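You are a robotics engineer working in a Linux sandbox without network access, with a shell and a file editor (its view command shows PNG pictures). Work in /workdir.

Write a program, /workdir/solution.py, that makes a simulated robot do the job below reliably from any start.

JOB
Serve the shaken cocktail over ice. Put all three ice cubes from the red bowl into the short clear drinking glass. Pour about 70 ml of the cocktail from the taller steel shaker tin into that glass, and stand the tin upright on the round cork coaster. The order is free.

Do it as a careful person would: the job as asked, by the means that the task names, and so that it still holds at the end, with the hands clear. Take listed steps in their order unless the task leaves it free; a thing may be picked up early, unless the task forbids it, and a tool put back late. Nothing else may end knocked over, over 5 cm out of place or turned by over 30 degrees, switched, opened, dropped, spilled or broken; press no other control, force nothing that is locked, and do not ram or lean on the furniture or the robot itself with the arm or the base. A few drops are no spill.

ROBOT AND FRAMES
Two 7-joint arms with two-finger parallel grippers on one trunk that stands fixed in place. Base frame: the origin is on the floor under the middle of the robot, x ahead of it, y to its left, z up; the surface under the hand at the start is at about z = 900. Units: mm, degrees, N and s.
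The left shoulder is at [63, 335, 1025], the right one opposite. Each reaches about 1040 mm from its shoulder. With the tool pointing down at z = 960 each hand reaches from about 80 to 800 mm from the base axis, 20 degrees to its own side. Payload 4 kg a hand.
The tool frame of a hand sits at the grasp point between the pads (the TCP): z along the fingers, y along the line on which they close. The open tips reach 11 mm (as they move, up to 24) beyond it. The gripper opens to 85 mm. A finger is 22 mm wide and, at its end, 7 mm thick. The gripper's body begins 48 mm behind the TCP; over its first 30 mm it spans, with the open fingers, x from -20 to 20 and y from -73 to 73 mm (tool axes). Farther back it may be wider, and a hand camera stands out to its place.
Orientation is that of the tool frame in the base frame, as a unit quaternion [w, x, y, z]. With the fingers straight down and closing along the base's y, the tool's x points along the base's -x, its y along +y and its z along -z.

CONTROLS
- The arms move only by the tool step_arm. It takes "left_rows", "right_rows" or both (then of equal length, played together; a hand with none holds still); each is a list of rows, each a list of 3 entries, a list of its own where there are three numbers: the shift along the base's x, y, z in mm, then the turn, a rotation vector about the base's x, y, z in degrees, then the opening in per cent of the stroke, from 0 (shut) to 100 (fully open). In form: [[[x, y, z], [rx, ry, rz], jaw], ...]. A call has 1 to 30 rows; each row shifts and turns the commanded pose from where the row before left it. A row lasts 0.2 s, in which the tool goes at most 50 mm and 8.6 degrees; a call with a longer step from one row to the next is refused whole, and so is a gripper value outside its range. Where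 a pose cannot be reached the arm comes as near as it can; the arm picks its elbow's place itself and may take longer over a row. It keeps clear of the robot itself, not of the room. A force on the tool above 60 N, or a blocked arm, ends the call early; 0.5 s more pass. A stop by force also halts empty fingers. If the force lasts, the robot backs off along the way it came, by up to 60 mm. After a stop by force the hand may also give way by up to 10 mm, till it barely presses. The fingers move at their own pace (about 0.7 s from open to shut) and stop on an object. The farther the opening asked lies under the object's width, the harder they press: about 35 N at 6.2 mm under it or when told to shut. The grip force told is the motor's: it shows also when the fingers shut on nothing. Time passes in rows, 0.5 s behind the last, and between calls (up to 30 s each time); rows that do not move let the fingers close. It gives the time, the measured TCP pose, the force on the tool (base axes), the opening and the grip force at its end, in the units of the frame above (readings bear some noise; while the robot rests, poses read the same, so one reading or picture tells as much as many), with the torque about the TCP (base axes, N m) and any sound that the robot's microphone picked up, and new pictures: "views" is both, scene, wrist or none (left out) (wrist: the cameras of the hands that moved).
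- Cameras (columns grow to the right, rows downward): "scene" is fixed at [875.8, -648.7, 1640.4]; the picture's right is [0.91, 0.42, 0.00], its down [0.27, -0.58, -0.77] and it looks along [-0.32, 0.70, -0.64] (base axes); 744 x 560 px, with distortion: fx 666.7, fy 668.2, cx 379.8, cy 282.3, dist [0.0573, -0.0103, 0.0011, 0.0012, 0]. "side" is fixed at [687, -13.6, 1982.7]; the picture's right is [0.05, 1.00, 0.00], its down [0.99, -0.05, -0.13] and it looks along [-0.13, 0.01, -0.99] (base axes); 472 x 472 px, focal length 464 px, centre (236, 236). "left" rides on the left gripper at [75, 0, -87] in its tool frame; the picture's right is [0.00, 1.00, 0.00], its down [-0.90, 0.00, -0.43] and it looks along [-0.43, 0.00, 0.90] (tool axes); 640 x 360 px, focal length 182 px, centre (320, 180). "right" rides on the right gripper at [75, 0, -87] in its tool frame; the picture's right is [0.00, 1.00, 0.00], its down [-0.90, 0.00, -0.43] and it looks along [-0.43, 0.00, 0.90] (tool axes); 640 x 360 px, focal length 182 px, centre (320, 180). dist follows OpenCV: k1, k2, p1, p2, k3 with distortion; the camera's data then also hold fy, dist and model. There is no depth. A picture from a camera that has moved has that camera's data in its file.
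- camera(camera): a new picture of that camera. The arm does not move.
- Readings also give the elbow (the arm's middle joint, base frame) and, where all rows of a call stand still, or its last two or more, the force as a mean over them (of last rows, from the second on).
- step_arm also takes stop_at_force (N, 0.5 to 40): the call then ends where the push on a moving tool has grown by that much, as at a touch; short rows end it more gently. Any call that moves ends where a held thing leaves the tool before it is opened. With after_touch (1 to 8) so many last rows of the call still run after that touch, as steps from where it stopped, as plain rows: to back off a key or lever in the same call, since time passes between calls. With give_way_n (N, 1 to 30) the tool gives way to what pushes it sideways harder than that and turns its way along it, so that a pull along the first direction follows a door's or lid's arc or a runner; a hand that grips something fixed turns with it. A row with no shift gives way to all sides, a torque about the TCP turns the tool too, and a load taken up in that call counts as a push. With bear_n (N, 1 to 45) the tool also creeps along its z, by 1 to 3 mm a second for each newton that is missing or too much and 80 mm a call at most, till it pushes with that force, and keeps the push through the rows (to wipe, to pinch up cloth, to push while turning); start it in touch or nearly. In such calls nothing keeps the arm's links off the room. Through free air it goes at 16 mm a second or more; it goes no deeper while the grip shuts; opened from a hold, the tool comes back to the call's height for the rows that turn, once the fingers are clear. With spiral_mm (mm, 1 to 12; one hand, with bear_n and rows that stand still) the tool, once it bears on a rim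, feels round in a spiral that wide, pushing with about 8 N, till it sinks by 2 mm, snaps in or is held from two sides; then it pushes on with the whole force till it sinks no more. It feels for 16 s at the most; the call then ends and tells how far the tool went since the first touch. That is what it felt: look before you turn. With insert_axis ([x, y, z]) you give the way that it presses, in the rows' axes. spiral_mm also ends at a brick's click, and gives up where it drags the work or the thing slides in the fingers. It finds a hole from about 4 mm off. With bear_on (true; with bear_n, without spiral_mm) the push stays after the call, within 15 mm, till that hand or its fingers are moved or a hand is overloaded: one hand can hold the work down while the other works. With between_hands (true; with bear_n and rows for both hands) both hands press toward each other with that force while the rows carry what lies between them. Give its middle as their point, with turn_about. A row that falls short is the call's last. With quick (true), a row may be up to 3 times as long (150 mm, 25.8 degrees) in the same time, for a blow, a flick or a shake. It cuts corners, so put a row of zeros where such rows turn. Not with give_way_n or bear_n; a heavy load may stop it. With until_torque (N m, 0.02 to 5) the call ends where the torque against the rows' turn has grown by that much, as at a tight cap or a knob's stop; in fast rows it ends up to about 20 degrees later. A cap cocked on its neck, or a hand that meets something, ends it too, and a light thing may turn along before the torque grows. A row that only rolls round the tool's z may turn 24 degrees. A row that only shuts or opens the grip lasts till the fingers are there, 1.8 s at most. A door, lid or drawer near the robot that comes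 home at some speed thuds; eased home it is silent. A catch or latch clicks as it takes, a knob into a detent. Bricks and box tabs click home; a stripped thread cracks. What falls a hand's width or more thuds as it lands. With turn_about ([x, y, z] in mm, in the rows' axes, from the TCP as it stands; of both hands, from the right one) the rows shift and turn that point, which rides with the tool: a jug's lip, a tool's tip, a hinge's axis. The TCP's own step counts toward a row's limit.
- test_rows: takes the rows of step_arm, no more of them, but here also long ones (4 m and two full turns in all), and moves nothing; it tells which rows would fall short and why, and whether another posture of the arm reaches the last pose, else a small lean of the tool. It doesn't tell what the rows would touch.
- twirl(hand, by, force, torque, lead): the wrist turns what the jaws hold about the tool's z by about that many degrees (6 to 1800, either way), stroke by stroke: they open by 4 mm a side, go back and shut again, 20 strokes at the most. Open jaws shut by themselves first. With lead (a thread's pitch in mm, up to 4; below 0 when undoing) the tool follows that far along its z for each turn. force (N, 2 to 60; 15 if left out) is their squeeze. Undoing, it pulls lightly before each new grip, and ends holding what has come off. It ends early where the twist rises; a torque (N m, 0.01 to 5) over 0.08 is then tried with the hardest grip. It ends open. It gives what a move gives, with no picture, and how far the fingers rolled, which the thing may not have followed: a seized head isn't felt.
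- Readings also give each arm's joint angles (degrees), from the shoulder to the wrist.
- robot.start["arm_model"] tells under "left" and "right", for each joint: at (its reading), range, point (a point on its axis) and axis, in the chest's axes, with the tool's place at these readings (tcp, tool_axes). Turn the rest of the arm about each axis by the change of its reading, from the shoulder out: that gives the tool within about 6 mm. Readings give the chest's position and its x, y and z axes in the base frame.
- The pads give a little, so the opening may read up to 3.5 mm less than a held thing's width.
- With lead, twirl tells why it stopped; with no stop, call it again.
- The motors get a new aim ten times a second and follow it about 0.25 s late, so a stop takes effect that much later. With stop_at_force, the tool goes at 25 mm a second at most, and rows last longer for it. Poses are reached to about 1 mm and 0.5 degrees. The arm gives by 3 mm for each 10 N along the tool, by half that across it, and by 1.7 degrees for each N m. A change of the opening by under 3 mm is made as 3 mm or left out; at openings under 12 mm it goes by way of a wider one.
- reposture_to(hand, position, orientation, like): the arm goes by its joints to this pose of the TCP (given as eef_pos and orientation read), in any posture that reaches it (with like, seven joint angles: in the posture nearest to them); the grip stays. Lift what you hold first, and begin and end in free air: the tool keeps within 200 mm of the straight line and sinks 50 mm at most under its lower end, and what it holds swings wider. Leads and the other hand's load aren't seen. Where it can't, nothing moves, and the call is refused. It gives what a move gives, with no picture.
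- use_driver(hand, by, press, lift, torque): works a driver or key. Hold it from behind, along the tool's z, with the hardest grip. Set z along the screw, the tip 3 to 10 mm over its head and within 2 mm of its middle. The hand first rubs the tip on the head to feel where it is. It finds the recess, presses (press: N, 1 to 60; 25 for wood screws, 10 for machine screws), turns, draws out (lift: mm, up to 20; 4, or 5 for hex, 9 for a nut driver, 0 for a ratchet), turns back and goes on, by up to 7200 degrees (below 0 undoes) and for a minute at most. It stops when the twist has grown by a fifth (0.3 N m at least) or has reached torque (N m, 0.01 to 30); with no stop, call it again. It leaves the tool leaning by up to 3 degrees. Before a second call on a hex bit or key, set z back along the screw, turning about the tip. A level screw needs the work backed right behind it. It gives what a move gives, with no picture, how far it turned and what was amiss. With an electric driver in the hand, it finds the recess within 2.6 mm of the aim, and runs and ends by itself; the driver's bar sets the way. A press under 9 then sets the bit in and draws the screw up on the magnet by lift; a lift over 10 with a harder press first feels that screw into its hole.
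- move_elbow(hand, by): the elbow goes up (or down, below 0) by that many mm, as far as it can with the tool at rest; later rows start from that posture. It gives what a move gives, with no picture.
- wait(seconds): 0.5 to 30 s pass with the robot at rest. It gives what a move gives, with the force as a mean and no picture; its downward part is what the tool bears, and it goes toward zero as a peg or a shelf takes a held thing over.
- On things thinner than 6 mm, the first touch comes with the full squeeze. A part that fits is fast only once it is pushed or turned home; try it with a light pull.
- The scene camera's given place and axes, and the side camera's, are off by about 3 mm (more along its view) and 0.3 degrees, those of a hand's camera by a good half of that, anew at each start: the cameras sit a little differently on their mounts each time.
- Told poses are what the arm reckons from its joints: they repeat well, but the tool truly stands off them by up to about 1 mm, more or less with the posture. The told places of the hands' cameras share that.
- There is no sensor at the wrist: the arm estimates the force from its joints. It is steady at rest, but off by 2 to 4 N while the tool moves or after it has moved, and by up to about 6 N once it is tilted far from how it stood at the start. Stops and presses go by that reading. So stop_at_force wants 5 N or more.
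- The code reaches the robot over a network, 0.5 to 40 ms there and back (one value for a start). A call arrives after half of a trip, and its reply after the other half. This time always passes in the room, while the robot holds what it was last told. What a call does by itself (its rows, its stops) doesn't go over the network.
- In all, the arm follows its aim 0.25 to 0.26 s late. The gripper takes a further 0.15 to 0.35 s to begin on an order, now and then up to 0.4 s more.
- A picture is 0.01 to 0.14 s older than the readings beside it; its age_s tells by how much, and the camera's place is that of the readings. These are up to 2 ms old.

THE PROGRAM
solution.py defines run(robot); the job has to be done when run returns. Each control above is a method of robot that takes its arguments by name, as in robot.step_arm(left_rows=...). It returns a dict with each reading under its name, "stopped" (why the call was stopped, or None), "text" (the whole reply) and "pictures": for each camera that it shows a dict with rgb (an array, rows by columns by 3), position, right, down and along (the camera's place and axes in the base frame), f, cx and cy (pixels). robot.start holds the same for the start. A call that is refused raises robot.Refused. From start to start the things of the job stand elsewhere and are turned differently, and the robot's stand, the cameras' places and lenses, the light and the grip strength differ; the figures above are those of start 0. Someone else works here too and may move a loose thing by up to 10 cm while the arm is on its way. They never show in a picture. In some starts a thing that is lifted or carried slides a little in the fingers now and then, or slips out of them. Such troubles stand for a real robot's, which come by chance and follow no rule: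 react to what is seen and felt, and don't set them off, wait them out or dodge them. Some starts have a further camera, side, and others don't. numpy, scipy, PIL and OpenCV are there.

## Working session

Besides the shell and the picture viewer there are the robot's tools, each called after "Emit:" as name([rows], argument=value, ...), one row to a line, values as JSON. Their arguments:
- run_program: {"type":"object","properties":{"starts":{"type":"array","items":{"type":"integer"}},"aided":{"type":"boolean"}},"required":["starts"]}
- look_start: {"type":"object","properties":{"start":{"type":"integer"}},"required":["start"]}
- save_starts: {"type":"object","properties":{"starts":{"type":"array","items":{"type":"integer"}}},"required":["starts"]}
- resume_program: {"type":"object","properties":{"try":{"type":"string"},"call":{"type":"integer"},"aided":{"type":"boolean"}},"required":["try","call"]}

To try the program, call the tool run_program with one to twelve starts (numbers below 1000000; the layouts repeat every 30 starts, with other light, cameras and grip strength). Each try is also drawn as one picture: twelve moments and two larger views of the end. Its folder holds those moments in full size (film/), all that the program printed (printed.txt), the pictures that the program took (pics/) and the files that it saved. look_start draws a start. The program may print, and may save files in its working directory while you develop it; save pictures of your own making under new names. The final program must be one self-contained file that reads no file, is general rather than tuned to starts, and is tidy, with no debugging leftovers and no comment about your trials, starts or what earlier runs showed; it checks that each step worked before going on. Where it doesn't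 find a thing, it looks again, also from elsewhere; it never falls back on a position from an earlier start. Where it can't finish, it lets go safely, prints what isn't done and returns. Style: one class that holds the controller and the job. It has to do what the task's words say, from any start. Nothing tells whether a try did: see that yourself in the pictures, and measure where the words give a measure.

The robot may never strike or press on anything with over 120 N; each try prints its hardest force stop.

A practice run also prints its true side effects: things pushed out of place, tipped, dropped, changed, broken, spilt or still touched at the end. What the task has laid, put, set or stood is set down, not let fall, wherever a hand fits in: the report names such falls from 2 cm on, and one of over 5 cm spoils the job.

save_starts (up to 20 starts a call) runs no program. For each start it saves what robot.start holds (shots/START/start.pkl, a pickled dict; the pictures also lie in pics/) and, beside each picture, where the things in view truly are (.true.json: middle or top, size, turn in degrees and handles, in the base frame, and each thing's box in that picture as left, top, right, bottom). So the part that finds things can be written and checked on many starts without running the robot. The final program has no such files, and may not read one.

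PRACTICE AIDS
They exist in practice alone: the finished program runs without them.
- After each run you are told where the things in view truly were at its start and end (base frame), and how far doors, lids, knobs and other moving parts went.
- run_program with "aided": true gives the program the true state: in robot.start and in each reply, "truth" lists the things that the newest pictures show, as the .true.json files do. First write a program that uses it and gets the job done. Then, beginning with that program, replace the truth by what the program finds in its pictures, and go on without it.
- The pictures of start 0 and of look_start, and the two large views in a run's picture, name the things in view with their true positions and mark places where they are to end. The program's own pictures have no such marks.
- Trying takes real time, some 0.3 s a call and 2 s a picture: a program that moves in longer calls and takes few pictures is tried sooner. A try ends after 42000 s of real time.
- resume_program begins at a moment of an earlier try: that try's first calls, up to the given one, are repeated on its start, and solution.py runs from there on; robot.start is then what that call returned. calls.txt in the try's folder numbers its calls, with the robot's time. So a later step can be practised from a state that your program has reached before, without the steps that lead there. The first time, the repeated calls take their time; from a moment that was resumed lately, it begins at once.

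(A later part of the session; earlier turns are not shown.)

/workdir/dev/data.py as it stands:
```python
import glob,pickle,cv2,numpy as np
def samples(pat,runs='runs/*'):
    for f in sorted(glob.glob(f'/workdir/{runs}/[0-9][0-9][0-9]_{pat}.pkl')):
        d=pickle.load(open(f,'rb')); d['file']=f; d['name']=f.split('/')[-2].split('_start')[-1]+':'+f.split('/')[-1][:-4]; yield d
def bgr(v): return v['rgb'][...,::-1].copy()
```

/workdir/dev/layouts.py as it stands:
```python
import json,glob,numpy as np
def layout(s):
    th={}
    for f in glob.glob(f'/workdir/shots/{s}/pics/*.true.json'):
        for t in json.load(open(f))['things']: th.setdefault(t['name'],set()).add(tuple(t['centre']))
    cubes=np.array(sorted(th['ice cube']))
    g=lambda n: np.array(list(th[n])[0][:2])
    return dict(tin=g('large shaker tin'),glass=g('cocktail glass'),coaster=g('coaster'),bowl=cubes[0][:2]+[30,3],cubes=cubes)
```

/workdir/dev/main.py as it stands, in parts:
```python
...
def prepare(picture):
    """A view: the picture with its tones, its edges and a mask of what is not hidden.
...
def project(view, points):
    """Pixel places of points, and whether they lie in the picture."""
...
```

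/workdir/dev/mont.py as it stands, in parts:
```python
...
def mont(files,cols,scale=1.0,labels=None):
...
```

Emit:
run_program(starts=[2])

```text
start 2: the program ran to its end; ended at 576 s after 453 calls; force stops 0; side effects: none; picture: runs/018_start2/film.png
truly, at the start (base frame, mm): ice cube middle [579.0, -300.0, 916.0], turned 90.0 degrees; cocktail glass middle [730.0, 153.0, 958.0], turned 8.0 degrees; ice cube middle [608.0, -297.0, 916.0], turned 90.0 degrees; ice cube middle [548.0, -300.0, 917.0], turned 90.0 degrees; large shaker tin middle [414.0, 15.0, 989.0], turned 73.0 degrees; coaster middle [601.0, 208.0, 903.0], turned 4.0 degrees; rosemary sprig middle [403.0, 214.0, 904.0], turned -30.0 degrees; rosemary sprig middle [414.0, 258.0, 922.0], turned 166.0 degrees; rosemary sprig middle [458.0, 199.0, 909.0], turned -11.0 degrees; rosemary sprig middle [458.0, 257.0, 922.0], turned -100.0 degrees; cocktail strainer middle [457.0, -166.0, 908.0], turned 116.0 degrees; rosemary sprig middle [437.0, 257.0, 913.0], turned 175.0 degrees; rosemary sprig middle [398.0, 264.0, 904.0], turned -53.0 degrees; rosemary sprig middle [440.0, 253.0, 904.0], turned -54.0 degrees; rosemary sprig middle [432.0, 282.0, 911.0], turned 174.0 degrees; rosemary sprig middle [484.0, 247.0, 904.0], turned -55.0 degrees
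truly, at the end (base frame, mm): cocktail glass middle [730.0, 153.0, 958.0], turned 8.0 degrees; ice cube middle [735.0, 164.0, 960.0], turned 152.0 degrees; large shaker tin middle [600.0, 208.0, 995.0], turned 89.0 degrees; coaster middle [601.0, 208.0, 903.0], turned 4.0 degrees; cocktail strainer middle [457.0, -166.0, 908.0], turned 116.0 degrees; red ice bowl middle [591.0, -306.0, 948.0], turned 88.0 degrees; twist-off cap middle [512.0, 478.0, 1124.0], turned 74.0 degrees; whiskey bottle middle [554.0, 380.0, 1058.0], turned 68.0 degrees; rosemary sprig middle [414.0, 258.0, 922.0], turned 166.0 degrees; rosemary sprig middle [458.0, 257.0, 922.0], turned -100.0 degrees; rosemary sprig middle [437.0, 257.0, 913.0], turned 175.0 degrees; rosemary sprig middle [403.0, 214.0, 904.0], turned -30.0 degrees; rosemary sprig middle [458.0, 199.0, 909.0], turned -11.0 degrees; rosemary sprig middle [432.0, 282.0, 911.0], turned 174.0 degrees; rosemary sprig middle [398.0, 264.0, 904.0], turned -53.0 degrees; rosemary sprig middle [440.0, 253.0, 904.0], turned -54.0 degrees
t=575.5 poured 66.1 served 3 coaster True side True
```

```bash
cd /workdir; cat runs/018_start2/printed.txt | tail -5; wc runs/018_start2/log.txt; cut -c1-170 runs/018_start2/log.txt | sed -n 25,140p
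```

```text
t=575.5 poured 66.1 served 3 coaster True side True
  718  7017 59307 runs/018_start2/log.txt
  32.0  move(left,<409,11,1150.0 h35 p20.0 r0.0>,speed=100) -> None at <409,11,1149.7 h35 p20.2 r0.1> F[-0.8, 1.0, -3.8] w80.0 
  32.0  look #5 ('left',)
  32.0  tin_slip(view,<415,15,1051.9 h35 p-0.8 r0.1>) -> <1,0,0.8 h-0 p0.5 r0.0>
  32.0 take_tin -> True
  32.0 pour()
  32.0  plan_pour() -> [Choice(-1.8,room 51,15),Choice(14.5,room 57,[80,25,125,1022])] cpu 1.6
  36.9  move(right,<710,31,1150.0 h80 p25.0 r0.0>) -> None at <711,30,1149.9 h80 p24.9 r0.3> F[-1.2, -3.8, -0.5] w85.1 
  36.9  look #6 ('right',)
  36.9     peak in sight [0.80,[729.0, 152.0]]
  36.9  confirm(glass,[view]) -> True {'tin': '[415.0, 15.0]', 'glass': '[729.0, 152.0]', 'bowl': '[578.0, -296.0]', 'coaster': '[602.0, 208.0]'}
  38.6  move(right,<710,31,1022.0 h80 p25.0 r0.0>) -> None at <711,32,1022.2 h80 p24.9 r0.2> F[-0.6, -3.1, 0.6] w85.1 
  38.6  look #7 ('right',)
  38.6     peak in sight [0.83,[730.0, 154.0]]
  38.6  confirm(glass,[view]) -> True {'tin': '[415.0, 15.0]', 'glass': '[730.0, 154.0]', 'bowl': '[578.0, -296.0]', 'coaster': '[602.0, 208.0]'}
  43.3  move(left,<702,226,1147.0 h15 p20.5 r0.0>,speed=120,turn=25) -> None at <702,225,1146.5 h15 p20.6 r0.3> F[-0.8, 0.0, -2.1] w79.2 
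  47.0  move(left,<692,263,1046.0 h15 p20.5 r45.0>,speed=80,turn=20) -> None at <692,265,1045.7 h14 p21.0 r44.7> F[-1.2, -0.4, -1.2] w79.2 
  47.0  look #8 ('left',)
  47.0  tin_slip(view,<683,333,976.7 h14 p0.5 r44.7>) -> <-1,0,3.3 h-0 p1.0 r0.0>
  47.0  look #9 ('right',)
  47.0     peak in sight [0.86,[730.0, 154.0]]
  47.0  confirm(glass,[view]) -> True {'tin': '[415.0, 15.0]', 'glass': '[730.0, 154.0]', 'bowl': '[578.0, -296.0]', 'coaster': '[602.0, 208.0]'}
  47.0  fill(15)
  49.7   move(left,<692,264,1042.7 h15 p19.5 r62.0>,speed=40,turn=10) -> None at <692,264,1042.3 h16 p18.7 r62.2> F[-0.7, 0.3, -2.6] w79.2 
  49.7   look #10 ('right',)
  49.7      peak in sight [0.86,[730.0, 154.0]]
  49.7   confirm(glass,[view]) -> True {'tin': '[415.0, 15.0]', 'glass': '[730.0, 154.0]', 'bowl': '[578.0, -296.0]', 'coaster': '[602.0, 208.0]'}
  49.7   glass_rim(view,[730.0, 154.0]) -> [730.0, 154.0]
  52.0   move(left,<692,262,1045.0 h15 p19.5 r68.0>,speed=30,turn=4) -> None at <692,261,1045.3 h14 p20.4 r67.9> F[-1.3, 2.3, -4.7] w79.2 
  54.5   look #11 ('right',)
  54.5   drink_level(view,[730.0, 154.0],75.00) -> 0.00
  55.7   move(left,<693,261,1047.3 h15 p19.5 r70.0>,speed=30,turn=4) -> None at <692,262,1047.3 h15 p19.9 r70.1> F[-0.1, 0.6, -3.0] w79.2 
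  58.3   look #12 ('right',)
  58.3   drink_level(view,[730.0, 154.0],75.00) -> 0.00
  59.5   move(left,<693,261,1049.6 h15 p19.5 r72.0>,speed=30,turn=4) -> None at <693,260,1049.0 h16 p18.8 r72.0> F[-1.7, 1.2, -2.6] w79.2 
  62.0   look #13 ('right',)
  62.0   drink_level(view,[730.0, 154.0],75.00) -> 0.00
  63.2   move(left,<693,260,1051.9 h15 p19.5 r74.0>,speed=30,turn=4) -> None at <692,260,1052.2 h16 p18.9 r74.0> F[0.0, 1.3, -3.2] w79.2 
  65.7   look #14 ('right',)
  65.7   drink_level(view,[730.0, 154.0],75.00) -> 0.00
  66.9   move(left,<693,259,1054.2 h15 p19.5 r76.0>,speed=30,turn=4) -> None at <693,259,1054.2 h15 p19.5 r76.0> F[-0.2, 1.3, -3.2] w79.2 
  69.4   look #15 ('right',)
  69.4   drink_level(view,[730.0, 154.0],75.00) -> 0.00
  70.6   move(left,<693,258,1056.4 h15 p19.5 r78.0>,speed=30,turn=4) -> None at <694,258,1057.3 h15 p19.2 r78.1> F[-0.5, 1.3, -3.7] w79.2 
  73.1   look #16 ('right',)
  73.1   drink_level(view,[730.0, 154.0],75.00) -> 20.73
  74.3   move(left,<694,257,1059.5 h15 p19.5 r79.9>,speed=30,turn=4) -> None at <694,257,1058.7 h17 p17.5 r80.0> F[-0.4, 1.5, -3.1] w79.2 
  76.9   look #17 ('right',)
  76.9   drink_level(view,[730.0, 154.0],95.73) -> 53.73
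  77.7   move(left,<694,257,1060.5 h15 p19.5 r80.5>,speed=30,turn=4) -> None at <694,257,1060.5 h14 p20.6 r80.3> F[-0.8, 1.4, -4.0] w79.2 
  80.2   look #18 ('right',)
  80.2   drink_level(view,[730.0, 154.0],128.73) -> 63.31
  81.0   move(left,<694,257,1060.9 h15 p19.5 r80.8>,speed=30,turn=4) -> None at <694,256,1061.2 h16 p18.3 r81.0> F[-0.5, 1.6, -2.7] w79.2 
  83.5   look #19 ('right',)
  83.5   drink_level(view,[730.0, 154.0],138.31) -> 70.26
  84.7   move(left,<693,260,1050.6 h15 p19.5 r72.8>,speed=40,turn=15) -> None at <693,261,1050.7 h15 p19.9 r72.7> F[-0.8, 0.7, -2.6] w79.2 
  87.2   look #20 ('right',)
  87.2   drink_level(view,[730.0, 154.0],100.26) -> 66.08
  88.4   move(left,<692,262,1042.6 h15 p19.5 r66.0>,speed=40,turn=15) -> None at <692,262,1042.3 h15 p19.3 r65.9> F[0.2, -0.2, -1.0] w79.2 
  88.4  fill -> True
  91.7  move(left,<692,263,1046.0 h15 p20.5 r45.0>,<702,226,1147.0 h15 p20.5 r0.0>,speed=100,turn=25) -> None at <702,227,1147.3 h15 p20.7 r0.0> F[-0.9, 0.0, -2.1] w79.2 
  93.3  move(right,<710,31,1150.0 h80 p25.0 r0.0>) -> None at <710,31,1150.1 h80 p25.3 r-0.3> F[0.2, -3.4, 0.4] w85.1 
  93.3 pour -> True
  93.3  plan_drop() -> Choice(3.0,room 48,[70,40])
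  93.3 coaster_is_in_the_way() -> False
  93.3 put_on_coaster()
  93.3  plan_stand([602.0, 208.0],906.00) -> Choice(-4.3,room 40,[45,[-0.0, 0.0]])
  93.3  rank in put_on_coaster Choice(-20.6,room 101,None)
  95.5  move(right,<602,-102,1130.0 h90 p25.0 r0.0>) -> None at <601,-101,1130.6 h90 p24.4 r0.1> F[-0.3, -2.3, 1.0] w85.1 
  97.5  move(left,<596,202,1143.6 h45 p19.5 r0.0>,speed=120,turn=25) -> None at <595,202,1143.2 h45 p19.5 r-0.1> F[0.5, 1.6, -1.4] w79.2 
  97.5  look #21 ('left',)
  97.5  tin_slip(view,<601,208,1049.6 h45 p0.0 r-0.1>) -> <-2,0,0.5 h-0 p0.5 r0.0>
  97.5  look #22 ('right',)
  97.5     peak in sight [0.85,[601.0, 207.0]]
  97.5  confirm(coaster,[view]) -> True {'tin': '[415.0, 15.0]', 'glass': '[730.0, 154.0]', 'bowl': '[578.0, -296.0]', 'coaster': '[601.0, 207.0]'}
 100.0  move(left,<596,202,1143.1 h45 p19.0 r0.0>,<596,202,1034.1 h45 p19.0 r0.0>,speed=80) -> None at <597,202,1034.6 h45 p19.0 r-0.2> F[-0.1, 0.8, -1.3] w79.2 
 100.0  look #23 ('left',)
 100.0  tin_slip(view,<602,207,941.5 h45 p0.0 r-0.2>) -> <0,0,0.0 h-0 p0.0 r0.0>
 100.0  look #24 ('right',)
 100.0     peak in sight [0.83,[601.0, 207.0]]
 100.0  has_left(coaster,[view]) -> False {'tin': '[415.0, 15.0]', 'glass': '[730.0, 154.0]', 'bowl': '[578.0, -296.0]', 'coaster': '[601.0, 207.0]'}
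 100.0  set_down([601.0, 207.0],906.00,45)
 101.3   move(left,<595,201,1013.1 h45 p19.0 r0.0>,speed=60) -> None at <596,202,1012.6 h45 p18.8 r0.1> F[-0.9, 1.5, -0.9] w79.2 
 103.7   move(left,<595,201,985.1 h45 p19.0 r0.0>,speed=10,stop_at_force=6) -> stopped in row 9 (left hand): the force on the tool changed by as much as was asked; the co
 105.2   set_fingers(left,85) -> 85.10 at <595,202,1001.5 h45 p18.7 r-0.1> F[-1.0, 1.2, 1.0] w85.1 
 108.9   move(left,<578,184,1009.5 h45 p19.0 r0.0>,<564,170,1051.5 h45 p19.0 r0.0>,<557,163,1151.5 h45 p19.0 r0.0>,speed=60) -> None at <556,162,1151.8 h45 p19.3 r0.1> F[
 108.9  set_down -> None
 108.9  look #25 ('right',)
 108.9     peak in sight [0.63,[601.0, 209.0]]
 108.9  has_left(coaster,[view]) -> False {'tin': '[601.0, 207.0]', 'glass': '[730.0, 154.0]', 'bowl': '[578.0, -296.0]', 'coaster': '[601.0, 207.0]'}
 108.9  look #26 ('left',)
 108.9     peak in sight [0.78,[601.0, 208.0]]
 108.9  confirm(tin,[view]) -> True {'tin': '[601.0, 208.0]', 'glass': '[730.0, 154.0]', 'bowl': '[578.0, -296.0]', 'coaster': '[601.0, 207.0]'}
 110.5  move(left,<556,162,1230.0 h45 p19.3 r0.1>) -> None at <556,162,1230.5 h45 p19.3 r0.0> F[-0.4, 1.2, -0.6] w85.1 
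 112.2  move(left,<400,200,1260.0 h10 p40.0 r0.0>) -> None at <400,201,1259.3 h10 p39.6 r-0.1> F[0.2, -0.3, 0.5] w85.1 
 112.2 put_on_coaster -> True
 112.2 serve_ice()
 112.2  overview()
 113.0   move(right,<602,-101,1130.5 h90 p24.4 r0.2>) -> None at <602,-101,1130.6 h90 p24.6 r0.2> F[0.4, -3.5, -1.2] w85.1 
 115.8   move(right,<450,-200,1220.0 h25 p45.0 r0.0>) -> None at <450,-201,1219.6 h25 p44.9 r0.1> F[-0.5, -1.0, 2.2] w85.1 
 116.9   set_fingers(right,85) -> 85.10 at <449,-201,1219.7 h25 p44.9 r-0.0> F[-1.1, -1.9, 2.0] w85.1 
 118.8   reposture(right,<450,-200,1220.0 h25 p45.0 r0.0>) -> None
 118.8   look #27 ('scene', 'side', 'left', 'right')
 118.8  overview -> [view,view,view,view]
 118.8  cubes_in_bowl()
 118.8   rank in peek Choice(-5.7,room 25,None)
 121.3   move(right,<503,-201,1033.0 h-0 p90.0 r0.0>) -> None at <503,-200,1033.2 h0 p90.2 r-0.1> F[0.5, -1.2, 0.6] w85.1 
 121.3   look #28 ('right',)
 121.3   rank in peek Choice(-10.2,room 25,None)
 124.5   move(right,<483,-371,1033.0 h90 p90.0 r0.0>) -> None at <483,-372,1033.5 h90 p89.9 r0.2> F[1.4, -1.5, -0.9] w85.1 
 124.5   look #29 ('right',)
 124.5   rank in peek Choice(-5.7,room 25,None)
 127.8   move(right,<503,-391,1033.0 h-0 p90.0 r0.0>) -> None at <503,-390,1033.7 h-0 p89.8 r0.0> F[2.9, -0.9, 1.2] w85.1 
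 127.8   look #30 ('right',)
 127.8      peak in sight [0.85,[577.0, -298.0]]
 127.8   confirm(bowl,[view,view,view]) -> True {'tin': '[601.0, 208.0]', 'glass': '[730.0, 154.0]', 'bowl': '[577.0, -298.0]', 'coaster': '[601.0, 207.0]'}
 127.8   find_cubes([view,view,view],[577.0, -298.0],46,3,904.00) -> [[549.0, -301.0, 0.0, 0.3],[579.0, -301.0, 90.0, 0.28],[609.0, -298.0, 0.0, 0.23]]
```

View /workdir/runs/018_start2/film.png

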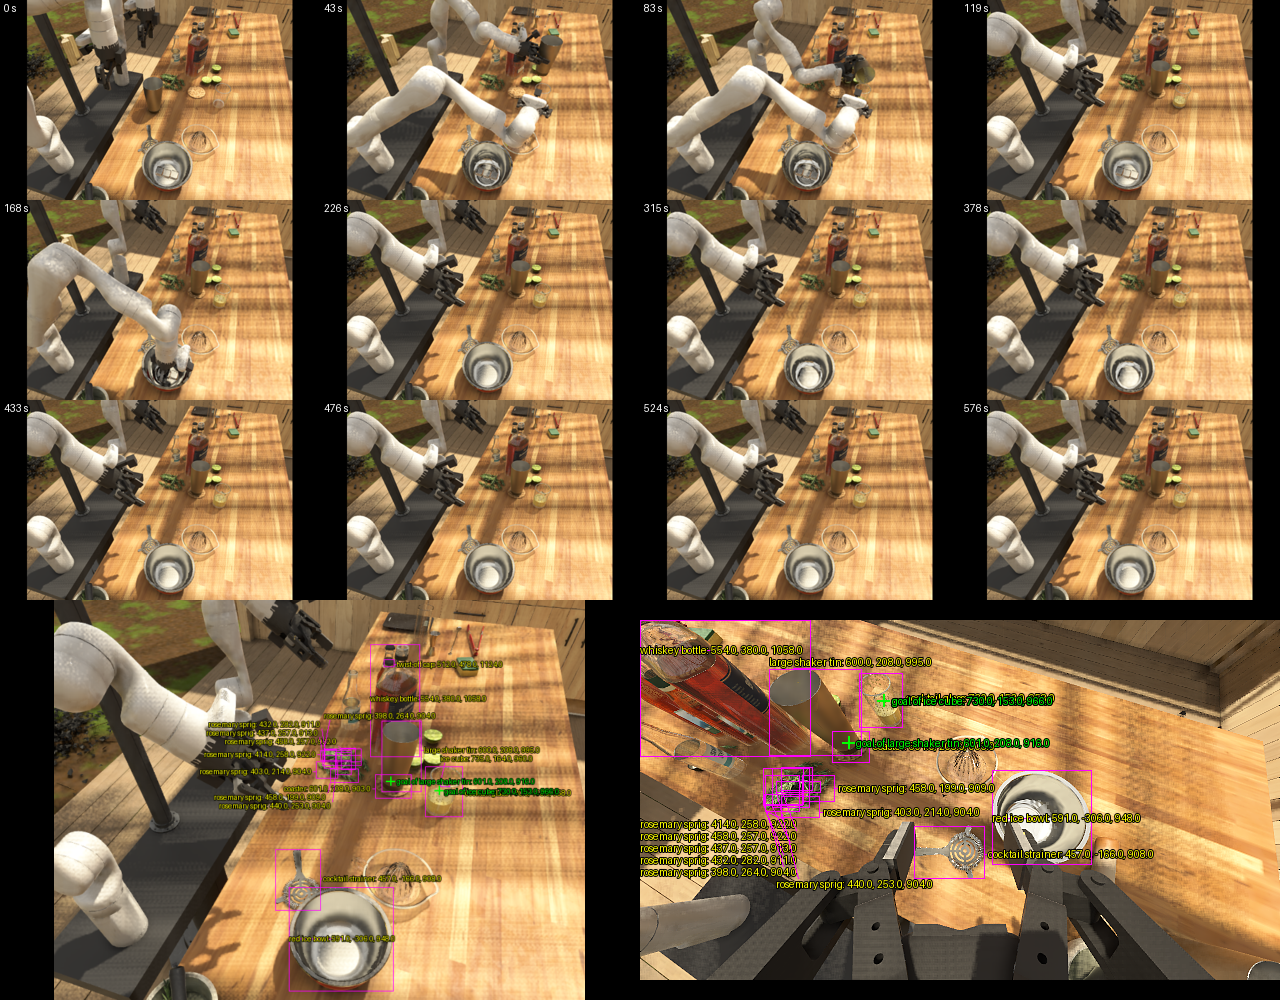

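```bash
cd /workdir; cut -c1-190 runs/018_start2/log.txt | sed -n 141,330p | grep -v "rank in peek\|look #"
```

```text
 127.8  cubes_in_bowl -> [[549.0, -301.0, 0.0, 0.3],[579.0, -301.0, 90.0, 0.28],[609.0, -298.0, 0.0, 0.23]]
 127.8  pick_cube([[549.0, -301.0, 0.0, 0.3],[579.0, -301.0, 90.0, 0.28],[609.0, -298.0, 0.0, 0.23]],[])
 127.8   rank in pick_cube Choice(3.3,room 149,[[549.0, -301.0, 0.0, 0.3],0.00,90,44])
 129.7   move(right,<549,-301,1050.0 h-0 p90.0 r0.0>) -> None at <549,-301,1049.9 h0 p90.2 r-0.3> F[-0.3, -2.0, 1.7] w44.5 
 129.7      peak in sight [0.87,[578.0, -298.0]]
 129.7   has_left(bowl,[view]) -> False {'tin': '[601.0, 208.0]', 'glass': '[730.0, 154.0]', 'bowl': '[577.0, -298.0]', 'coaster': '[601.0, 207.0]'}
 131.6   move(right,<549,-301,959.0 h-0 p90.0 r0.0>,speed=80) -> None at <549,-301,958.3 h-0 p90.0 r0.5> F[1.3, -2.7, 2.1] w44.5 
 133.5   move(right,<549,-301,927.0 h-0 p90.0 r0.0>,speed=25,stop_at_force=14) -> None at <549,-301,929.5 h-0 p89.8 r-0.1> F[0.0, 0.2, 3.9] w44.5 
 135.1   set_fingers(right,36) -> 36.50 at <549,-301,927.3 h-0 p89.8 r-0.1> F[1.4, -1.2, 2.5] w36.5 
 135.8   move(right,<549,-301,924.0 h-0 p90.0 r0.0>,speed=25) -> None at <549,-301,927.2 h0 p90.1 r-0.1> F[1.8, 0.5, 6.0] w36.5 
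 137.3   set_fingers(right,18) -> 31.50 at <549,-301,927.7 h0 p89.9 r-0.0> F[1.1, 0.1, 6.4] w31.5 
 139.1   move(right,<549,-301,959.0 h-0 p90.0 r0.0>,<549,-301,1050.0 h-0 p90.0 r0.0>,speed=120,turn=40) -> None at <548,-301,1046.9 h-0 p90.5 r-0.1> F[0.0, -1.0, -0.7] w31.5 
 139.1  pick_cube -> True
 139.1  deliver_cube()
 139.1   plan_drop() -> Choice(3.1,room 48,[70,40])
 139.1   rank in deliver_cube Choice(-8.9,room 33,None)
 142.2   move(right,<672,-128,1065.8 h35 p65.2 r8.0>,<704,83,1084.6 h70 p40.0 r-0.0>,speed=180,turn=40) -> None at <705,83,1084.6 h70 p39.9 r0.2> F[-0.7, -2.5, 1.3] w31.5 
 142.2      peak in sight [0.48,[730.0, 153.0]]
 142.2   confirm(glass,[view]) -> True {'tin': '[601.0, 208.0]', 'glass': '[730.0, 153.0]', 'bowl': '[577.0, -298.0]', 'coaster': '[601.0, 207.0]'}
 143.3   move(right,<726,143,1069.6 h70 p40.0 r-0.0>,speed=180,turn=40) -> None at <726,143,1069.3 h70 p40.0 r-0.3> F[-0.8, -3.2, 1.5] w31.5 
 143.3      peak in sight [0.47,[724.0, 154.0]]
 143.3   has_left(glass,[view]) -> False {'tin': '[601.0, 208.0]', 'glass': '[730.0, 153.0]', 'bowl': '[577.0, -298.0]', 'coaster': '[601.0, 207.0]'}
 145.8   move(right,<726,143,1024.6 h70 p40.0 r-0.0>,speed=25,stop_at_force=8) -> None at <726,143,1024.1 h70 p40.1 r-0.2> F[-0.2, -2.7, 1.8] w31.5 
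 147.3   set_fingers(right,38.50) -> 37.60 at <726,143,1024.2 h70 p40.0 r-0.1> F[-0.4, -1.3, 3.3] w37.6 
 148.4   move(right,<726,143,1069.6 h70 p40.0 r-0.0>,speed=80) -> None at <727,142,1068.2 h70 p40.2 r0.0> F[-1.7, -2.7, 0.2] w38.4 
 151.2   move(right,<704,83,1084.6 h70 p40.0 r-0.0>,<672,-128,1065.8 h35 p65.2 r8.0>) -> None at <671,-128,1067.0 h35 p65.1 r8.3> F[0.3, -1.5, 0.9] w38.4 
 151.2  deliver_cube -> True
 151.2  cubes_in_bowl()
 153.3   move(right,<502,-203,1033.0 h-0 p90.0 r0.0>) -> None at <502,-203,1032.3 h0 p90.1 r0.0> F[-0.2, -1.3, -0.9] w85.1 
 156.5   move(right,<482,-373,1033.0 h90 p90.0 r0.0>) -> None at <483,-373,1034.2 h90 p89.7 r-0.5> F[1.2, -0.4, 0.7] w85.1 
 159.7   move(right,<502,-393,1033.0 h-0 p90.0 r0.0>) -> None at <502,-393,1032.0 h0 p90.2 r0.5> F[0.7, -1.4, 0.8] w85.1 
 159.7      peak in sight [0.87,[577.0, -298.0]]
 159.7   confirm(bowl,[view,view,view]) -> True {'tin': '[601.0, 208.0]', 'glass': '[730.0, 153.0]', 'bowl': '[577.0, -298.0]', 'coaster': '[601.0, 207.0]'}
 159.7   find_cubes([view,view,view],[577.0, -298.0],46,2,904.00) -> [[579.0, -301.0, 90.0, 0.28],[608.0, -299.0, 0.0, 0.22]]
 159.7  cubes_in_bowl -> [[579.0, -301.0, 90.0, 0.28],[608.0, -299.0, 0.0, 0.22]]
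 159.7  pick_cube([[579.0, -301.0, 90.0, 0.28],[608.0, -299.0, 0.0, 0.22]],[])
 159.7   rank in pick_cube Choice(3.4,room 129,[[579.0, -301.0, 90.0, 0.28],0.00,90,44])
 162.1   move(right,<575,-301,1050.0 h-0 p90.0 r0.0>) -> None at <575,-301,1049.8 h-0 p90.0 r-0.1> F[0.6, -2.5, 1.4] w44.1 
 162.1      peak in sight [0.88,[577.0, -298.0]]
 162.1   has_left(bowl,[view]) -> False {'tin': '[601.0, 208.0]', 'glass': '[730.0, 153.0]', 'bowl': '[577.0, -298.0]', 'coaster': '[601.0, 207.0]'}
 164.0   move(right,<575,-301,959.0 h-0 p90.0 r0.0>,speed=80) -> None at <575,-301,959.2 h-0 p90.0 r-0.1> F[1.0, -1.1, 0.9] w44.1 
 165.9   move(right,<575,-301,927.0 h-0 p90.0 r0.0>,speed=25,stop_at_force=14) -> None at <574,-301,927.1 h-0 p90.0 r-0.1> F[0.4, -1.2, 0.6] w44.1 
 167.5   set_fingers(right,36) -> 35.90 at <575,-301,928.1 h-0 p90.0 r-0.1> F[1.3, -1.6, 1.0] w35.9 
 168.2   move(right,<575,-301,924.0 h-0 p90.0 r0.0>,speed=25) -> None at <575,-301,927.3 h0 p89.9 r0.2> F[0.3, -1.3, 6.9] w36.5 
 170.1   set_fingers(right,18) -> 31.50 at <576,-301,927.7 h0 p89.5 r0.1> F[1.4, 0.3, 6.2] w31.5 
 171.9   move(right,<575,-301,959.0 h-0 p90.0 r0.0>,<575,-301,1050.0 h-0 p90.0 r0.0>,speed=120,turn=40) -> None at <573,-301,1045.8 h-0 p90.3 r0.0> F[1.9, -0.2, -0.7] w31.5 
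 171.9  pick_cube -> True
 171.9  deliver_cube()
 171.9   plan_drop() -> Choice(3.2,room 49,[70,40])
 171.9   rank in deliver_cube Choice(-8.2,room 32,None)
 175.4   move(right,<544,-77,1065.2 h35 p65.2 r8.1>,<704,82,1084.6 h70 p40.0 r-0.0>,speed=180,turn=40) -> None at <705,82,1085.2 h70 p40.0 r-0.4> F[-0.8, -3.2, 2.6] w31.5 
 175.4      peak in sight [0.55,[730.0, 153.0]]
 175.4   confirm(glass,[view]) -> True {'tin': '[601.0, 208.0]', 'glass': '[730.0, 153.0]', 'bowl': '[577.0, -298.0]', 'coaster': '[601.0, 207.0]'}
 176.6   move(right,<726,143,1069.6 h70 p40.0 r-0.0>,speed=180,turn=40) -> None at <726,143,1069.7 h70 p40.0 r0.5> F[-1.2, -3.0, 0.5] w31.5 
 176.6      peak in sight [0.50,[736.0, 150.0]]
 176.6   has_left(glass,[view]) -> False {'tin': '[601.0, 208.0]', 'glass': '[730.0, 153.0]', 'bowl': '[577.0, -298.0]', 'coaster': '[601.0, 207.0]'}
 179.3   move(right,<726,143,1024.6 h70 p40.0 r-0.0>,speed=25,stop_at_force=8) -> None at <726,143,1024.0 h70 p40.1 r-0.1> F[-0.8, -1.8, 2.0] w31.5 
 180.9   set_fingers(right,38.50) -> 37.60 at <726,143,1024.6 h70 p40.1 r-0.1> F[-0.1, -1.2, 2.8] w37.6 
 182.0   move(right,<726,143,1069.6 h70 p40.0 r-0.0>,speed=80) -> None at <726,143,1069.7 h70 p40.2 r-0.1> F[0.0, -2.2, 0.1] w38.4 
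 184.7   move(right,<704,82,1084.6 h70 p40.0 r-0.0>,<544,-77,1065.2 h35 p65.2 r8.1>) -> None at <544,-78,1065.4 h34 p65.2 r8.0> F[-0.3, -1.4, -0.7] w38.4 
 184.7  deliver_cube -> True
 184.7  cubes_in_bowl()
 187.0   move(right,<502,-203,1033.0 h-0 p90.0 r0.0>) -> None at <502,-203,1033.1 h0 p89.9 r0.2> F[1.2, -2.1, 1.7] w84.7 
 190.2   move(right,<482,-373,1033.0 h90 p90.0 r0.0>) -> None at <482,-373,1032.7 h91 p89.8 r-0.1> F[0.8, -0.3, -0.2] w84.7 
 193.4   move(right,<502,-393,1033.0 h-0 p90.0 r0.0>) -> None at <503,-392,1033.0 h-1 p90.5 r0.1> F[1.4, -2.0, 1.6] w84.7 
 193.4      peak in sight [0.87,[577.0, -298.0]]
 193.4   confirm(bowl,[view,view,view]) -> True {'tin': '[601.0, 208.0]', 'glass': '[730.0, 153.0]', 'bowl': '[577.0, -298.0]', 'coaster': '[601.0, 207.0]'}
 193.4   find_cubes([view,view,view],[577.0, -298.0],46,1,904.00) -> [[609.0, -298.0, 0.0, 0.26]]
 193.4  cubes_in_bowl -> [[609.0, -298.0, 0.0, 0.26]]
 193.4  pick_cube([[609.0, -298.0, 0.0, 0.26]],[])
 193.4   rank in pick_cube Choice(8.9,room 100,[[609.0, -298.0, 0.0, 0.26],0.00,90,44])
 195.5   move(right,<609,-298,1050.0 h-0 p90.0 r0.0>) -> None at <610,-298,1048.9 h0 p90.1 r0.0> F[2.4, -1.2, 1.6] w44.1 
 195.5      peak in sight [0.86,[577.0, -298.0]]
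 195.5   has_left(bowl,[view]) -> False {'tin': '[601.0, 208.0]', 'glass': '[730.0, 153.0]', 'bowl': '[577.0, -298.0]', 'coaster': '[601.0, 207.0]'}
 197.4   move(right,<609,-298,959.0 h-0 p90.0 r0.0>,speed=80) -> None at <608,-299,959.4 h-0 p89.7 r-0.1> F[2.1, -2.4, 1.3] w44.1 
 199.4   move(right,<609,-298,927.0 h-0 p90.0 r0.0>,speed=25,stop_at_force=14) -> None at <609,-298,930.0 h-0 p89.7 r0.2> F[2.0, -0.5, 5.1] w44.1 
 200.9   set_fingers(right,36) -> 36.50 at <608,-298,928.9 h0 p89.7 r-0.1> F[0.7, 1.2, 3.8] w36.5 
 201.6   move(right,<609,-298,924.0 h-0 p90.0 r0.0>,speed=25) -> None at <610,-298,926.8 h-0 p90.1 r0.1> F[-0.6, -0.3, 8.9] w36.5 
 203.4   set_fingers(right,18) -> 31.90 at <610,-298,927.7 h-0 p89.9 r0.1> F[2.0, -0.9, 8.3] w31.9 
 205.1   move(right,<609,-298,959.0 h-0 p90.0 r0.0>,<609,-298,1050.0 h-0 p90.0 r0.0>,speed=120,turn=40) -> None at <607,-298,1045.2 h-0 p90.5 r0.2> F[0.8, -0.8, -1.6] w31.9 
 205.1  pick_cube -> True
 205.1  deliver_cube()
 205.1   plan_drop() -> Choice(3.2,room 49,[70,40])
 205.1   rank in deliver_cube Choice(-8.7,room 32,None)
 208.3   move(right,<656,-108,1064.9 h35 p65.2 r8.2>,<704,82,1084.6 h70 p40.0 r-0.0>,speed=180,turn=40) -> None at <705,83,1084.8 h70 p40.0 r-0.3> F[-0.8, -2.7, 0.8] w31.9 
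 208.3      peak in sight [0.46,[729.0, 153.0]]
 208.3   confirm(glass,[view]) -> True {'tin': '[601.0, 208.0]', 'glass': '[729.0, 153.0]', 'bowl': '[577.0, -298.0]', 'coaster': '[601.0, 207.0]'}
 209.4   move(right,<725,143,1069.6 h70 p40.0 r-0.0>,speed=180,turn=40) -> None at <726,142,1069.3 h70 p40.3 r0.1> F[-1.5, -3.0, 1.9] w31.9 
 209.4      peak in sight [0.47,[721.0, 153.0]]
 209.4   has_left(glass,[view]) -> False {'tin': '[601.0, 208.0]', 'glass': '[729.0, 153.0]', 'bowl': '[577.0, -298.0]', 'coaster': '[601.0, 207.0]'}
 212.0   move(right,<725,143,1024.6 h70 p40.0 r-0.0>,speed=25,stop_at_force=8) -> None at <725,144,1024.3 h70 p39.6 r0.0> F[-1.0, -2.2, 2.6] w31.9 
 213.5   set_fingers(right,38.90) -> 38.00 at <725,144,1024.4 h70 p39.6 r-0.1> F[0.3, -3.2, 1.6] w38.0 
 214.6   move(right,<725,143,1069.6 h70 p40.0 r-0.0>,speed=80) -> None at <725,142,1069.4 h70 p40.2 r0.0> F[0.1, -3.0, 0.7] w38.8 
 217.9   move(right,<704,82,1084.6 h70 p40.0 r-0.0>,<656,-108,1064.9 h35 p65.2 r8.2>) -> None at <656,-108,1065.6 h35 p65.0 r8.5> F[2.4, -0.4, 1.6] w38.8 
 217.9  deliver_cube -> True
 217.9  stray_cube([view,view,view,view],[])
 217.9   overview()
 219.8    move(right,<656,-108,1130.0 h35 p65.0 r8.5>) -> None at <656,-108,1129.7 h35 p65.0 r8.5> F[0.3, -0.9, 1.3] w38.8 
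 222.3    move(right,<450,-200,1220.0 h25 p45.0 r0.0>) -> None at <450,-200,1219.8 h25 p44.8 r0.1> F[-0.8, -2.0, 2.4] w38.8 
 224.1    set_fingers(right,85) -> 85.10 at <450,-200,1219.8 h25 p45.1 r0.1> F[-0.9, -0.7, 1.9] w85.1 
 225.5    reposture(right,<450,-200,1220.0 h25 p45.0 r0.0>) -> None
 225.5   overview -> [view,view,view,view]
 225.5     peak in stray_cube [3.76,[718.0, 120.0]]
 229.1   move(right,<594,91,1012.6 h45 p70.0 r0.0>) -> None at <594,92,1012.9 h45 p70.2 r-0.3> F[-0.8, -1.4, -0.1] w85.1 
 230.7   move(right,<689,-4,1012.6 h45 p70.0 r0.0>) -> None at <689,-4,1012.6 h45 p69.8 r0.2> F[0.7, -0.6, 1.2] w85.1 
 230.7   find_cubes([view,view],[718.0, 120.0],12,1,900.00) -> [[715.0, 109.0, 165.0, 0.05]]
 230.7  stray_cube -> [[715.0, 109.0, 165.0, 0.05]]
 230.7  pick_cube([[715.0, 109.0, 165.0, 0.05]],[])
 230.7   rank in pick_cube Choice(-90.6,room 10,[[715.0, 109.0, 165.0, 0.05],75.00,44,62])
 233.2   move(right,<704,69,1050.0 h75 p29.0 r0.0>) -> None at <705,68,1050.5 h75 p29.2 r0.0> F[0.5, -2.3, 0.6] w62.3 
 234.9   move(right,<704,69,955.1 h75 p44.0 r0.0>,speed=80) -> None at <704,70,954.9 h75 p43.5 r0.1> F[-0.4, -3.7, 1.4] w62.3 
 237.3   move(right,<713,100,923.9 h75 p44.0 r0.0>,speed=25,stop_at_force=14) -> None at <712,100,924.6 h75 p44.3 r-0.0> F[0.6, -2.4, 1.6] w62.3 
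 239.0   set_fingers(right,36) -> 36.50 at <712,99,924.8 h75 p44.3 r-0.0> F[0.6, -2.5, 1.9] w36.5 
 239.8   move(right,<713,100,920.9 h75 p44.0 r0.0>,speed=25) -> None at <713,100,924.5 h75 p44.2 r-0.1> F[-2.6, -4.8, 7.0] w36.9 
 241.3   set_fingers(right,18) -> 17.70 at <713,101,925.4 h75 p43.7 r0.1> F[-2.6, -3.5, 6.5] w17.7 
 243.7   set_fingers(right,62) -> 61.90 at <713,100,925.4 h75 p43.7 r0.1> F[-1.9, -2.7, 1.4] w61.9 
 244.8   move(right,<705,69,956.7 h75 p43.7 r0.1>,speed=80) -> None at <704,69,952.4 h75 p43.9 r0.3> F[-0.7, -2.9, 1.0] w61.9 
 244.8  pick_cube -> False
 246.1  move(right,<704,69,1050.0 h75 p43.9 r0.3>) -> None at <704,69,1049.2 h75 p44.1 r0.4> F[0.4, -3.3, 1.2] w61.9 
 246.1  stray_cube([view,view,view,view],[[715.0, 109.0, 75.0]])
 246.1   overview()
 247.4    move(right,<704,69,1130.0 h75 p44.1 r0.4>) -> None at <704,70,1128.9 h75 p44.0 r0.2> F[0.7, -2.2, 0.8] w61.9 
 250.5    move(right,<450,-200,1220.0 h25 p45.0 r0.0>) -> None at <449,-200,1221.1 h25 p44.8 r0.2> F[-0.2, -1.0, 1.5] w61.9 
 252.0    set_fingers(right,85) -> 84.70 at <450,-200,1221.0 h25 p44.9 r0.2> F[0.0, -1.2, 2.0] w84.7 
 254.7    reposture(right,<450,-200,1220.0 h25 p45.0 r0.0>) -> None
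 254.7   overview -> [view,view,view,view]
 254.7     peak in stray_cube [3.28,[700.0, 129.0]]
 258.2   move(right,<576,100,1012.6 h45 p70.0 r0.0>) -> None at <577,101,1012.0 h45 p70.1 r-0.2> F[-0.4, -2.8, 1.2] w84.7 
 259.8   move(right,<671,5,1012.6 h45 p70.0 r0.0>) -> None at <670,4,1012.3 h45 p70.0 r0.0> F[-0.1, -1.0, 0.6] w84.7 
 259.8   find_cubes([view,view],[700.0, 129.0],12,1,900.00) -> [[694.0, 121.0, 135.0, 0.05]]
 259.8  stray_cube -> [[694.0, 121.0, 135.0, 0.05]]
 259.8  pick_cube([[694.0, 121.0, 135.0, 0.05]],[[715.0, 109.0, 75.0]])
 259.8   rank in pick_cube Choice(-93.3,room 11,[[694.0, 121.0, 135.0, 0.05],45.00,44,62])
 261.9   move(right,<664,91,1050.0 h45 p29.0 r0.0>) -> None at <664,91,1050.7 h45 p29.1 r-0.1> F[-1.5, -0.7, 1.9] w61.9 
 263.6   move(right,<664,91,955.1 h45 p44.0 r0.0>,speed=80) -> None at <665,93,955.3 h45 p43.9 r0.3> F[-0.2, -1.6, 1.7] w61.9 
 265.9   move(right,<687,114,923.9 h45 p44.0 r0.0>,speed=25,stop_at_force=14) -> None at <687,114,923.0 h45 p43.9 r0.2> F[-0.9, -2.2, 1.3] w61.9 
 267.7   set_fingers(right,36) -> 35.90 at <688,114,924.5 h45 p43.9 r-0.0> F[0.5, -1.2, 4.0] w35.9 
 268.4   move(right,<687,114,920.9 h45 p44.0 r0.0>,speed=25) -> None at <688,114,924.5 h45 p43.7 r0.0> F[-1.6, -4.3, 8.4] w35.9 
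 270.7   set_fingers(right,18) -> 17.30 at <688,114,925.3 h45 p43.6 r0.0> F[0.1, -2.7, 7.1] w17.3 
 272.9   set_fingers(right,62) -> 61.90 at <689,114,924.8 h45 p43.6 r-0.0> F[0.9, -1.2, 2.2] w61.9 
 274.0   move(right,<666,91,956.1 h45 p43.6 r-0.0>,speed=80) -> None at <664,91,950.8 h45 p43.5 r0.0> F[-0.3, -1.4, 0.6] w61.9 
 274.0  pick_cube -> False
 275.4  move(right,<664,91,1050.0 h45 p43.5 r0.0>) -> None at <664,91,1049.9 h45 p43.7 r0.0> F[1.6, -1.8, 1.3] w61.9 
 275.4  stray_cube([view,view,view,view],[[715.0, 109.0, 75.0],[694.0, 121.0, 45.0]])
 275.4   overview()
 276.5    move(right,<664,91,1130.0 h45 p43.7 r0.0>) -> None at <664,91,1130.6 h45 p43.8 r0.1> F[-0.2, 0.1, 0.9] w62.3 
 279.8    move(right,<450,-200,1220.0 h25 p45.0 r0.0>) -> None at <450,-200,1220.1 h25 p45.1 r0.2> F[-1.2, -1.3, 1.4] w62.3 
 281.5    set_fingers(right,85) -> 85.10 at <450,-200,1220.1 h25 p45.1 r0.1> F[-1.2, -1.3, 1.4] w85.1 
 282.7    reposture(right,<450,-200,1220.0 h25 p45.0 r0.0>) -> None
 282.7   overview -> [view,view,view,view]
 282.7     peak in stray_cube [2.94,[586.0, -351.0]]
 285.2   move(right,<511,-256,1033.0 h-0 p90.0 r0.0>) -> None at <511,-256,1032.6 h-0 p89.9 r-0.1> F[2.3, -2.5, 1.5] w85.1 
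```

```bash
cd /workdir; grep "peak in stray\|rank in pick\|find_cubes\|pick_cube ->" runs/018_start2/log.txt | cut -c1-170
```

```text
 127.8   find_cubes([view,view,view],[577.0, -298.0],46,3,904.00) -> [[549.0, -301.0, 0.0, 0.3],[579.0, -301.0, 90.0, 0.28],[609.0, -298.0, 0.0, 0.23]]
 127.8   rank in pick_cube Choice(3.3,room 149,[[549.0, -301.0, 0.0, 0.3],0.00,90,44])
 139.1  pick_cube -> True
 159.7   find_cubes([view,view,view],[577.0, -298.0],46,2,904.00) -> [[579.0, -301.0, 90.0, 0.28],[608.0, -299.0, 0.0, 0.22]]
 159.7   rank in pick_cube Choice(3.4,room 129,[[579.0, -301.0, 90.0, 0.28],0.00,90,44])
 171.9  pick_cube -> True
 193.4   find_cubes([view,view,view],[577.0, -298.0],46,1,904.00) -> [[609.0, -298.0, 0.0, 0.26]]
 193.4   rank in pick_cube Choice(8.9,room 100,[[609.0, -298.0, 0.0, 0.26],0.00,90,44])
 205.1  pick_cube -> True
 225.5     peak in stray_cube [3.76,[718.0, 120.0]]
 230.7   find_cubes([view,view],[718.0, 120.0],12,1,900.00) -> [[715.0, 109.0, 165.0, 0.05]]
 230.7   rank in pick_cube Choice(-90.6,room 10,[[715.0, 109.0, 165.0, 0.05],75.00,44,62])
 244.8  pick_cube -> False
 254.7     peak in stray_cube [3.28,[700.0, 129.0]]
 259.8   find_cubes([view,view],[700.0, 129.0],12,1,900.00) -> [[694.0, 121.0, 135.0, 0.05]]
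 259.8   rank in pick_cube Choice(-93.3,room 11,[[694.0, 121.0, 135.0, 0.05],45.00,44,62])
 274.0  pick_cube -> False
 282.7     peak in stray_cube [2.94,[586.0, -351.0]]
 293.5   find_cubes([view,view,view,view],[586.0, -351.0],12,1,900.00) -> [[588.0, -340.0, 67.5, -0.03]]
 293.5   rank in pick_cube Choice(-212.6,room 101,[[588.0, -340.0, 67.5, -0.03],67.50,102,68])
 307.0  pick_cube -> False
 315.1     peak in stray_cube [3.84,[469.0, -327.0]]
 323.7   find_cubes([view,view,view,view],[469.0, -327.0],12,1,900.00) -> [[480.0, -331.0, 142.5, -0.06]]
 323.7   rank in pick_cube Choice(-107.6,room -18,[[480.0, -331.0, 142.5, -0.06],52.50,90,62])
 323.7  pick_cube -> False
 331.8     peak in stray_cube [3.57,[478.0, -306.0]]
 338.9   find_cubes([view,view,view,view],[478.0, -306.0],12,1,900.00) -> [[484.0, -316.0, 7.5, -0.02]]
 338.9   rank in pick_cube Choice(-102.9,room -2,[[484.0, -316.0, 7.5, -0.02],7.50,72,62])
 352.6  pick_cube -> False
 358.7     peak in stray_cube [3.38,[661.0, -297.0]]
 369.3   find_cubes([view,view,view,view],[661.0, -297.0],12,1,900.00) -> [[668.0, -288.0, 120.0, -0.14]]
 369.3   rank in pick_cube Choice(-160.5,room -24,[[668.0, -288.0, 120.0, -0.14],30.00,90,62])
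 369.3  pick_cube -> False
 378.0     peak in stray_cube [3.51,[469.0, -354.0]]
 385.5   find_cubes([view,view,view,view],[469.0, -354.0],12,1,900.00) -> [[460.0, -354.0, 37.5, -0.09]]
 385.5   rank in pick_cube Choice(-51.1,room -5,[[460.0, -354.0, 37.5, -0.09],37.50,90,62])
 398.9  pick_cube -> False
 405.7     peak in stray_cube [3.01,[478.0, -306.0]]
 412.8   find_cubes([view,view,view,view],[478.0, -306.0],12,1,900.00) -> [[484.0, -316.0, 7.5, -0.01]]
 412.8   rank in pick_cube Choice(-127.3,room -2,[[484.0, -316.0, 7.5, -0.01],7.50,72,62])
 426.3  pick_cube -> False
 432.7     peak in stray_cube [3.13,[721.0, 120.0]]
 438.0   find_cubes([view,view],[721.0, 120.0],12,1,900.00) -> [[717.0, 109.0, 165.0, 0.05]]
 438.0   rank in pick_cube Choice(-115.4,room 11,[[717.0, 109.0, 165.0, 0.05],75.00,44,62])
 451.9  pick_cube -> False
 461.9     peak in stray_cube [2.67,[694.0, 147.0]]
 467.3   find_cubes([view,view],[694.0, 147.0],12,1,900.00) -> [[683.0, 144.0, 15.0, -0.02]]
 467.3   rank in pick_cube Choice(-326.3,room -31,[[683.0, 144.0, 15.0, -0.02],15.00,35,62])
 467.3  pick_cube -> False
 475.6     peak in stray_cube [2.95,[655.0, -291.0]]
 486.3   find_cubes([view,view,view,view],[655.0, -291.0],12,1,900.00) -> [[664.0, -289.0, 90.0, -0.12]]
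 486.3   rank in pick_cube Choice(-161.5,room -15,[[664.0, -289.0, 90.0, -0.12],0.00,72,62])
 486.3  pick_cube -> False
 494.7     peak in stray_cube [2.71,[541.0, -222.0]]
 501.6   find_cubes([view,view,view,view],[541.0, -222.0],12,1,900.00) -> [[547.0, -232.0, 120.0, 0.04]]
 501.6   rank in pick_cube Choice(-132.2,room -23,[[547.0, -232.0, 120.0, 0.04],30.00,90,62])
 501.6  pick_cube -> False
 508.8     peak in stray_cube [2.63,[469.0, -354.0]]
 516.4   find_cubes([view,view,view,view],[469.0, -354.0],12,1,900.00) -> [[466.0, -365.0, 45.0, -0.09]]
 516.4   rank in pick_cube Choice(-82.2,room -13,[[466.0, -365.0, 45.0, -0.09],45.00,90,62])
 516.4  pick_cube -> False
 523.9     peak in stray_cube [2.52,[631.0, -342.0]]
 534.6   find_cubes([view,view,view,view],[631.0, -342.0],12,1,900.00) -> [[625.0, -332.0, 52.5, -0.08]]
 534.6   rank in pick_cube Choice(-614.6,room 91,[[625.0, -332.0, 52.5, -0.08],-37.50,78,44])
 549.0  pick_cube -> False
 557.1     peak in stray_cube [2.76,[676.0, -312.0]]
 568.8   find_cubes([view,view,view,view],[676.0, -312.0],12,1,900.00) -> [[687.0, -308.0, 142.5, -0.04]]
 568.8   rank in pick_cube Choice(-74.6,room -12,[[687.0, -308.0, 142.5, -0.04],52.50,90,62])
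 568.8  pick_cube -> False
```

```bash
cd /workdir/dev; cat > v1.py <<'EOF'
from test1 import *; from mont import mont
S=list(samples('overview','runs/018*'))[:2]; ims=[]
for d in S:
    for c,p in d['pictures'].items():
        v=M.prepare(p); u,w,_=M.project(v,np.array([[730,153,950.]])); r=45 if c in('scene','side') else 30
        im=bgr(v)[int(w[0])-r:int(w[0])+r,int(u[0])-r:int(u[0])+r]; ims.append(cv2.resize(im,(300,300),interpolation=cv2.INTER_CUBIC))
for d in samples('near','runs/012_start5'):
    v=M.prepare(d['pictures']['right']); u,w,_=M.project(v,np.array([[802,19,912.]])); r=50
    im=bgr(v)[max(int(w[0])-r,0):int(w[0])+r,int(u[0])-r:int(u[0])+r]; ims.append(cv2.resize(im,(300,300),interpolation=cv2.INTER_CUBIC))
cv2.imwrite('/workdir/view/a.png',mont(ims,4))
EOF
python v1.py
```

```text
(no output)
```

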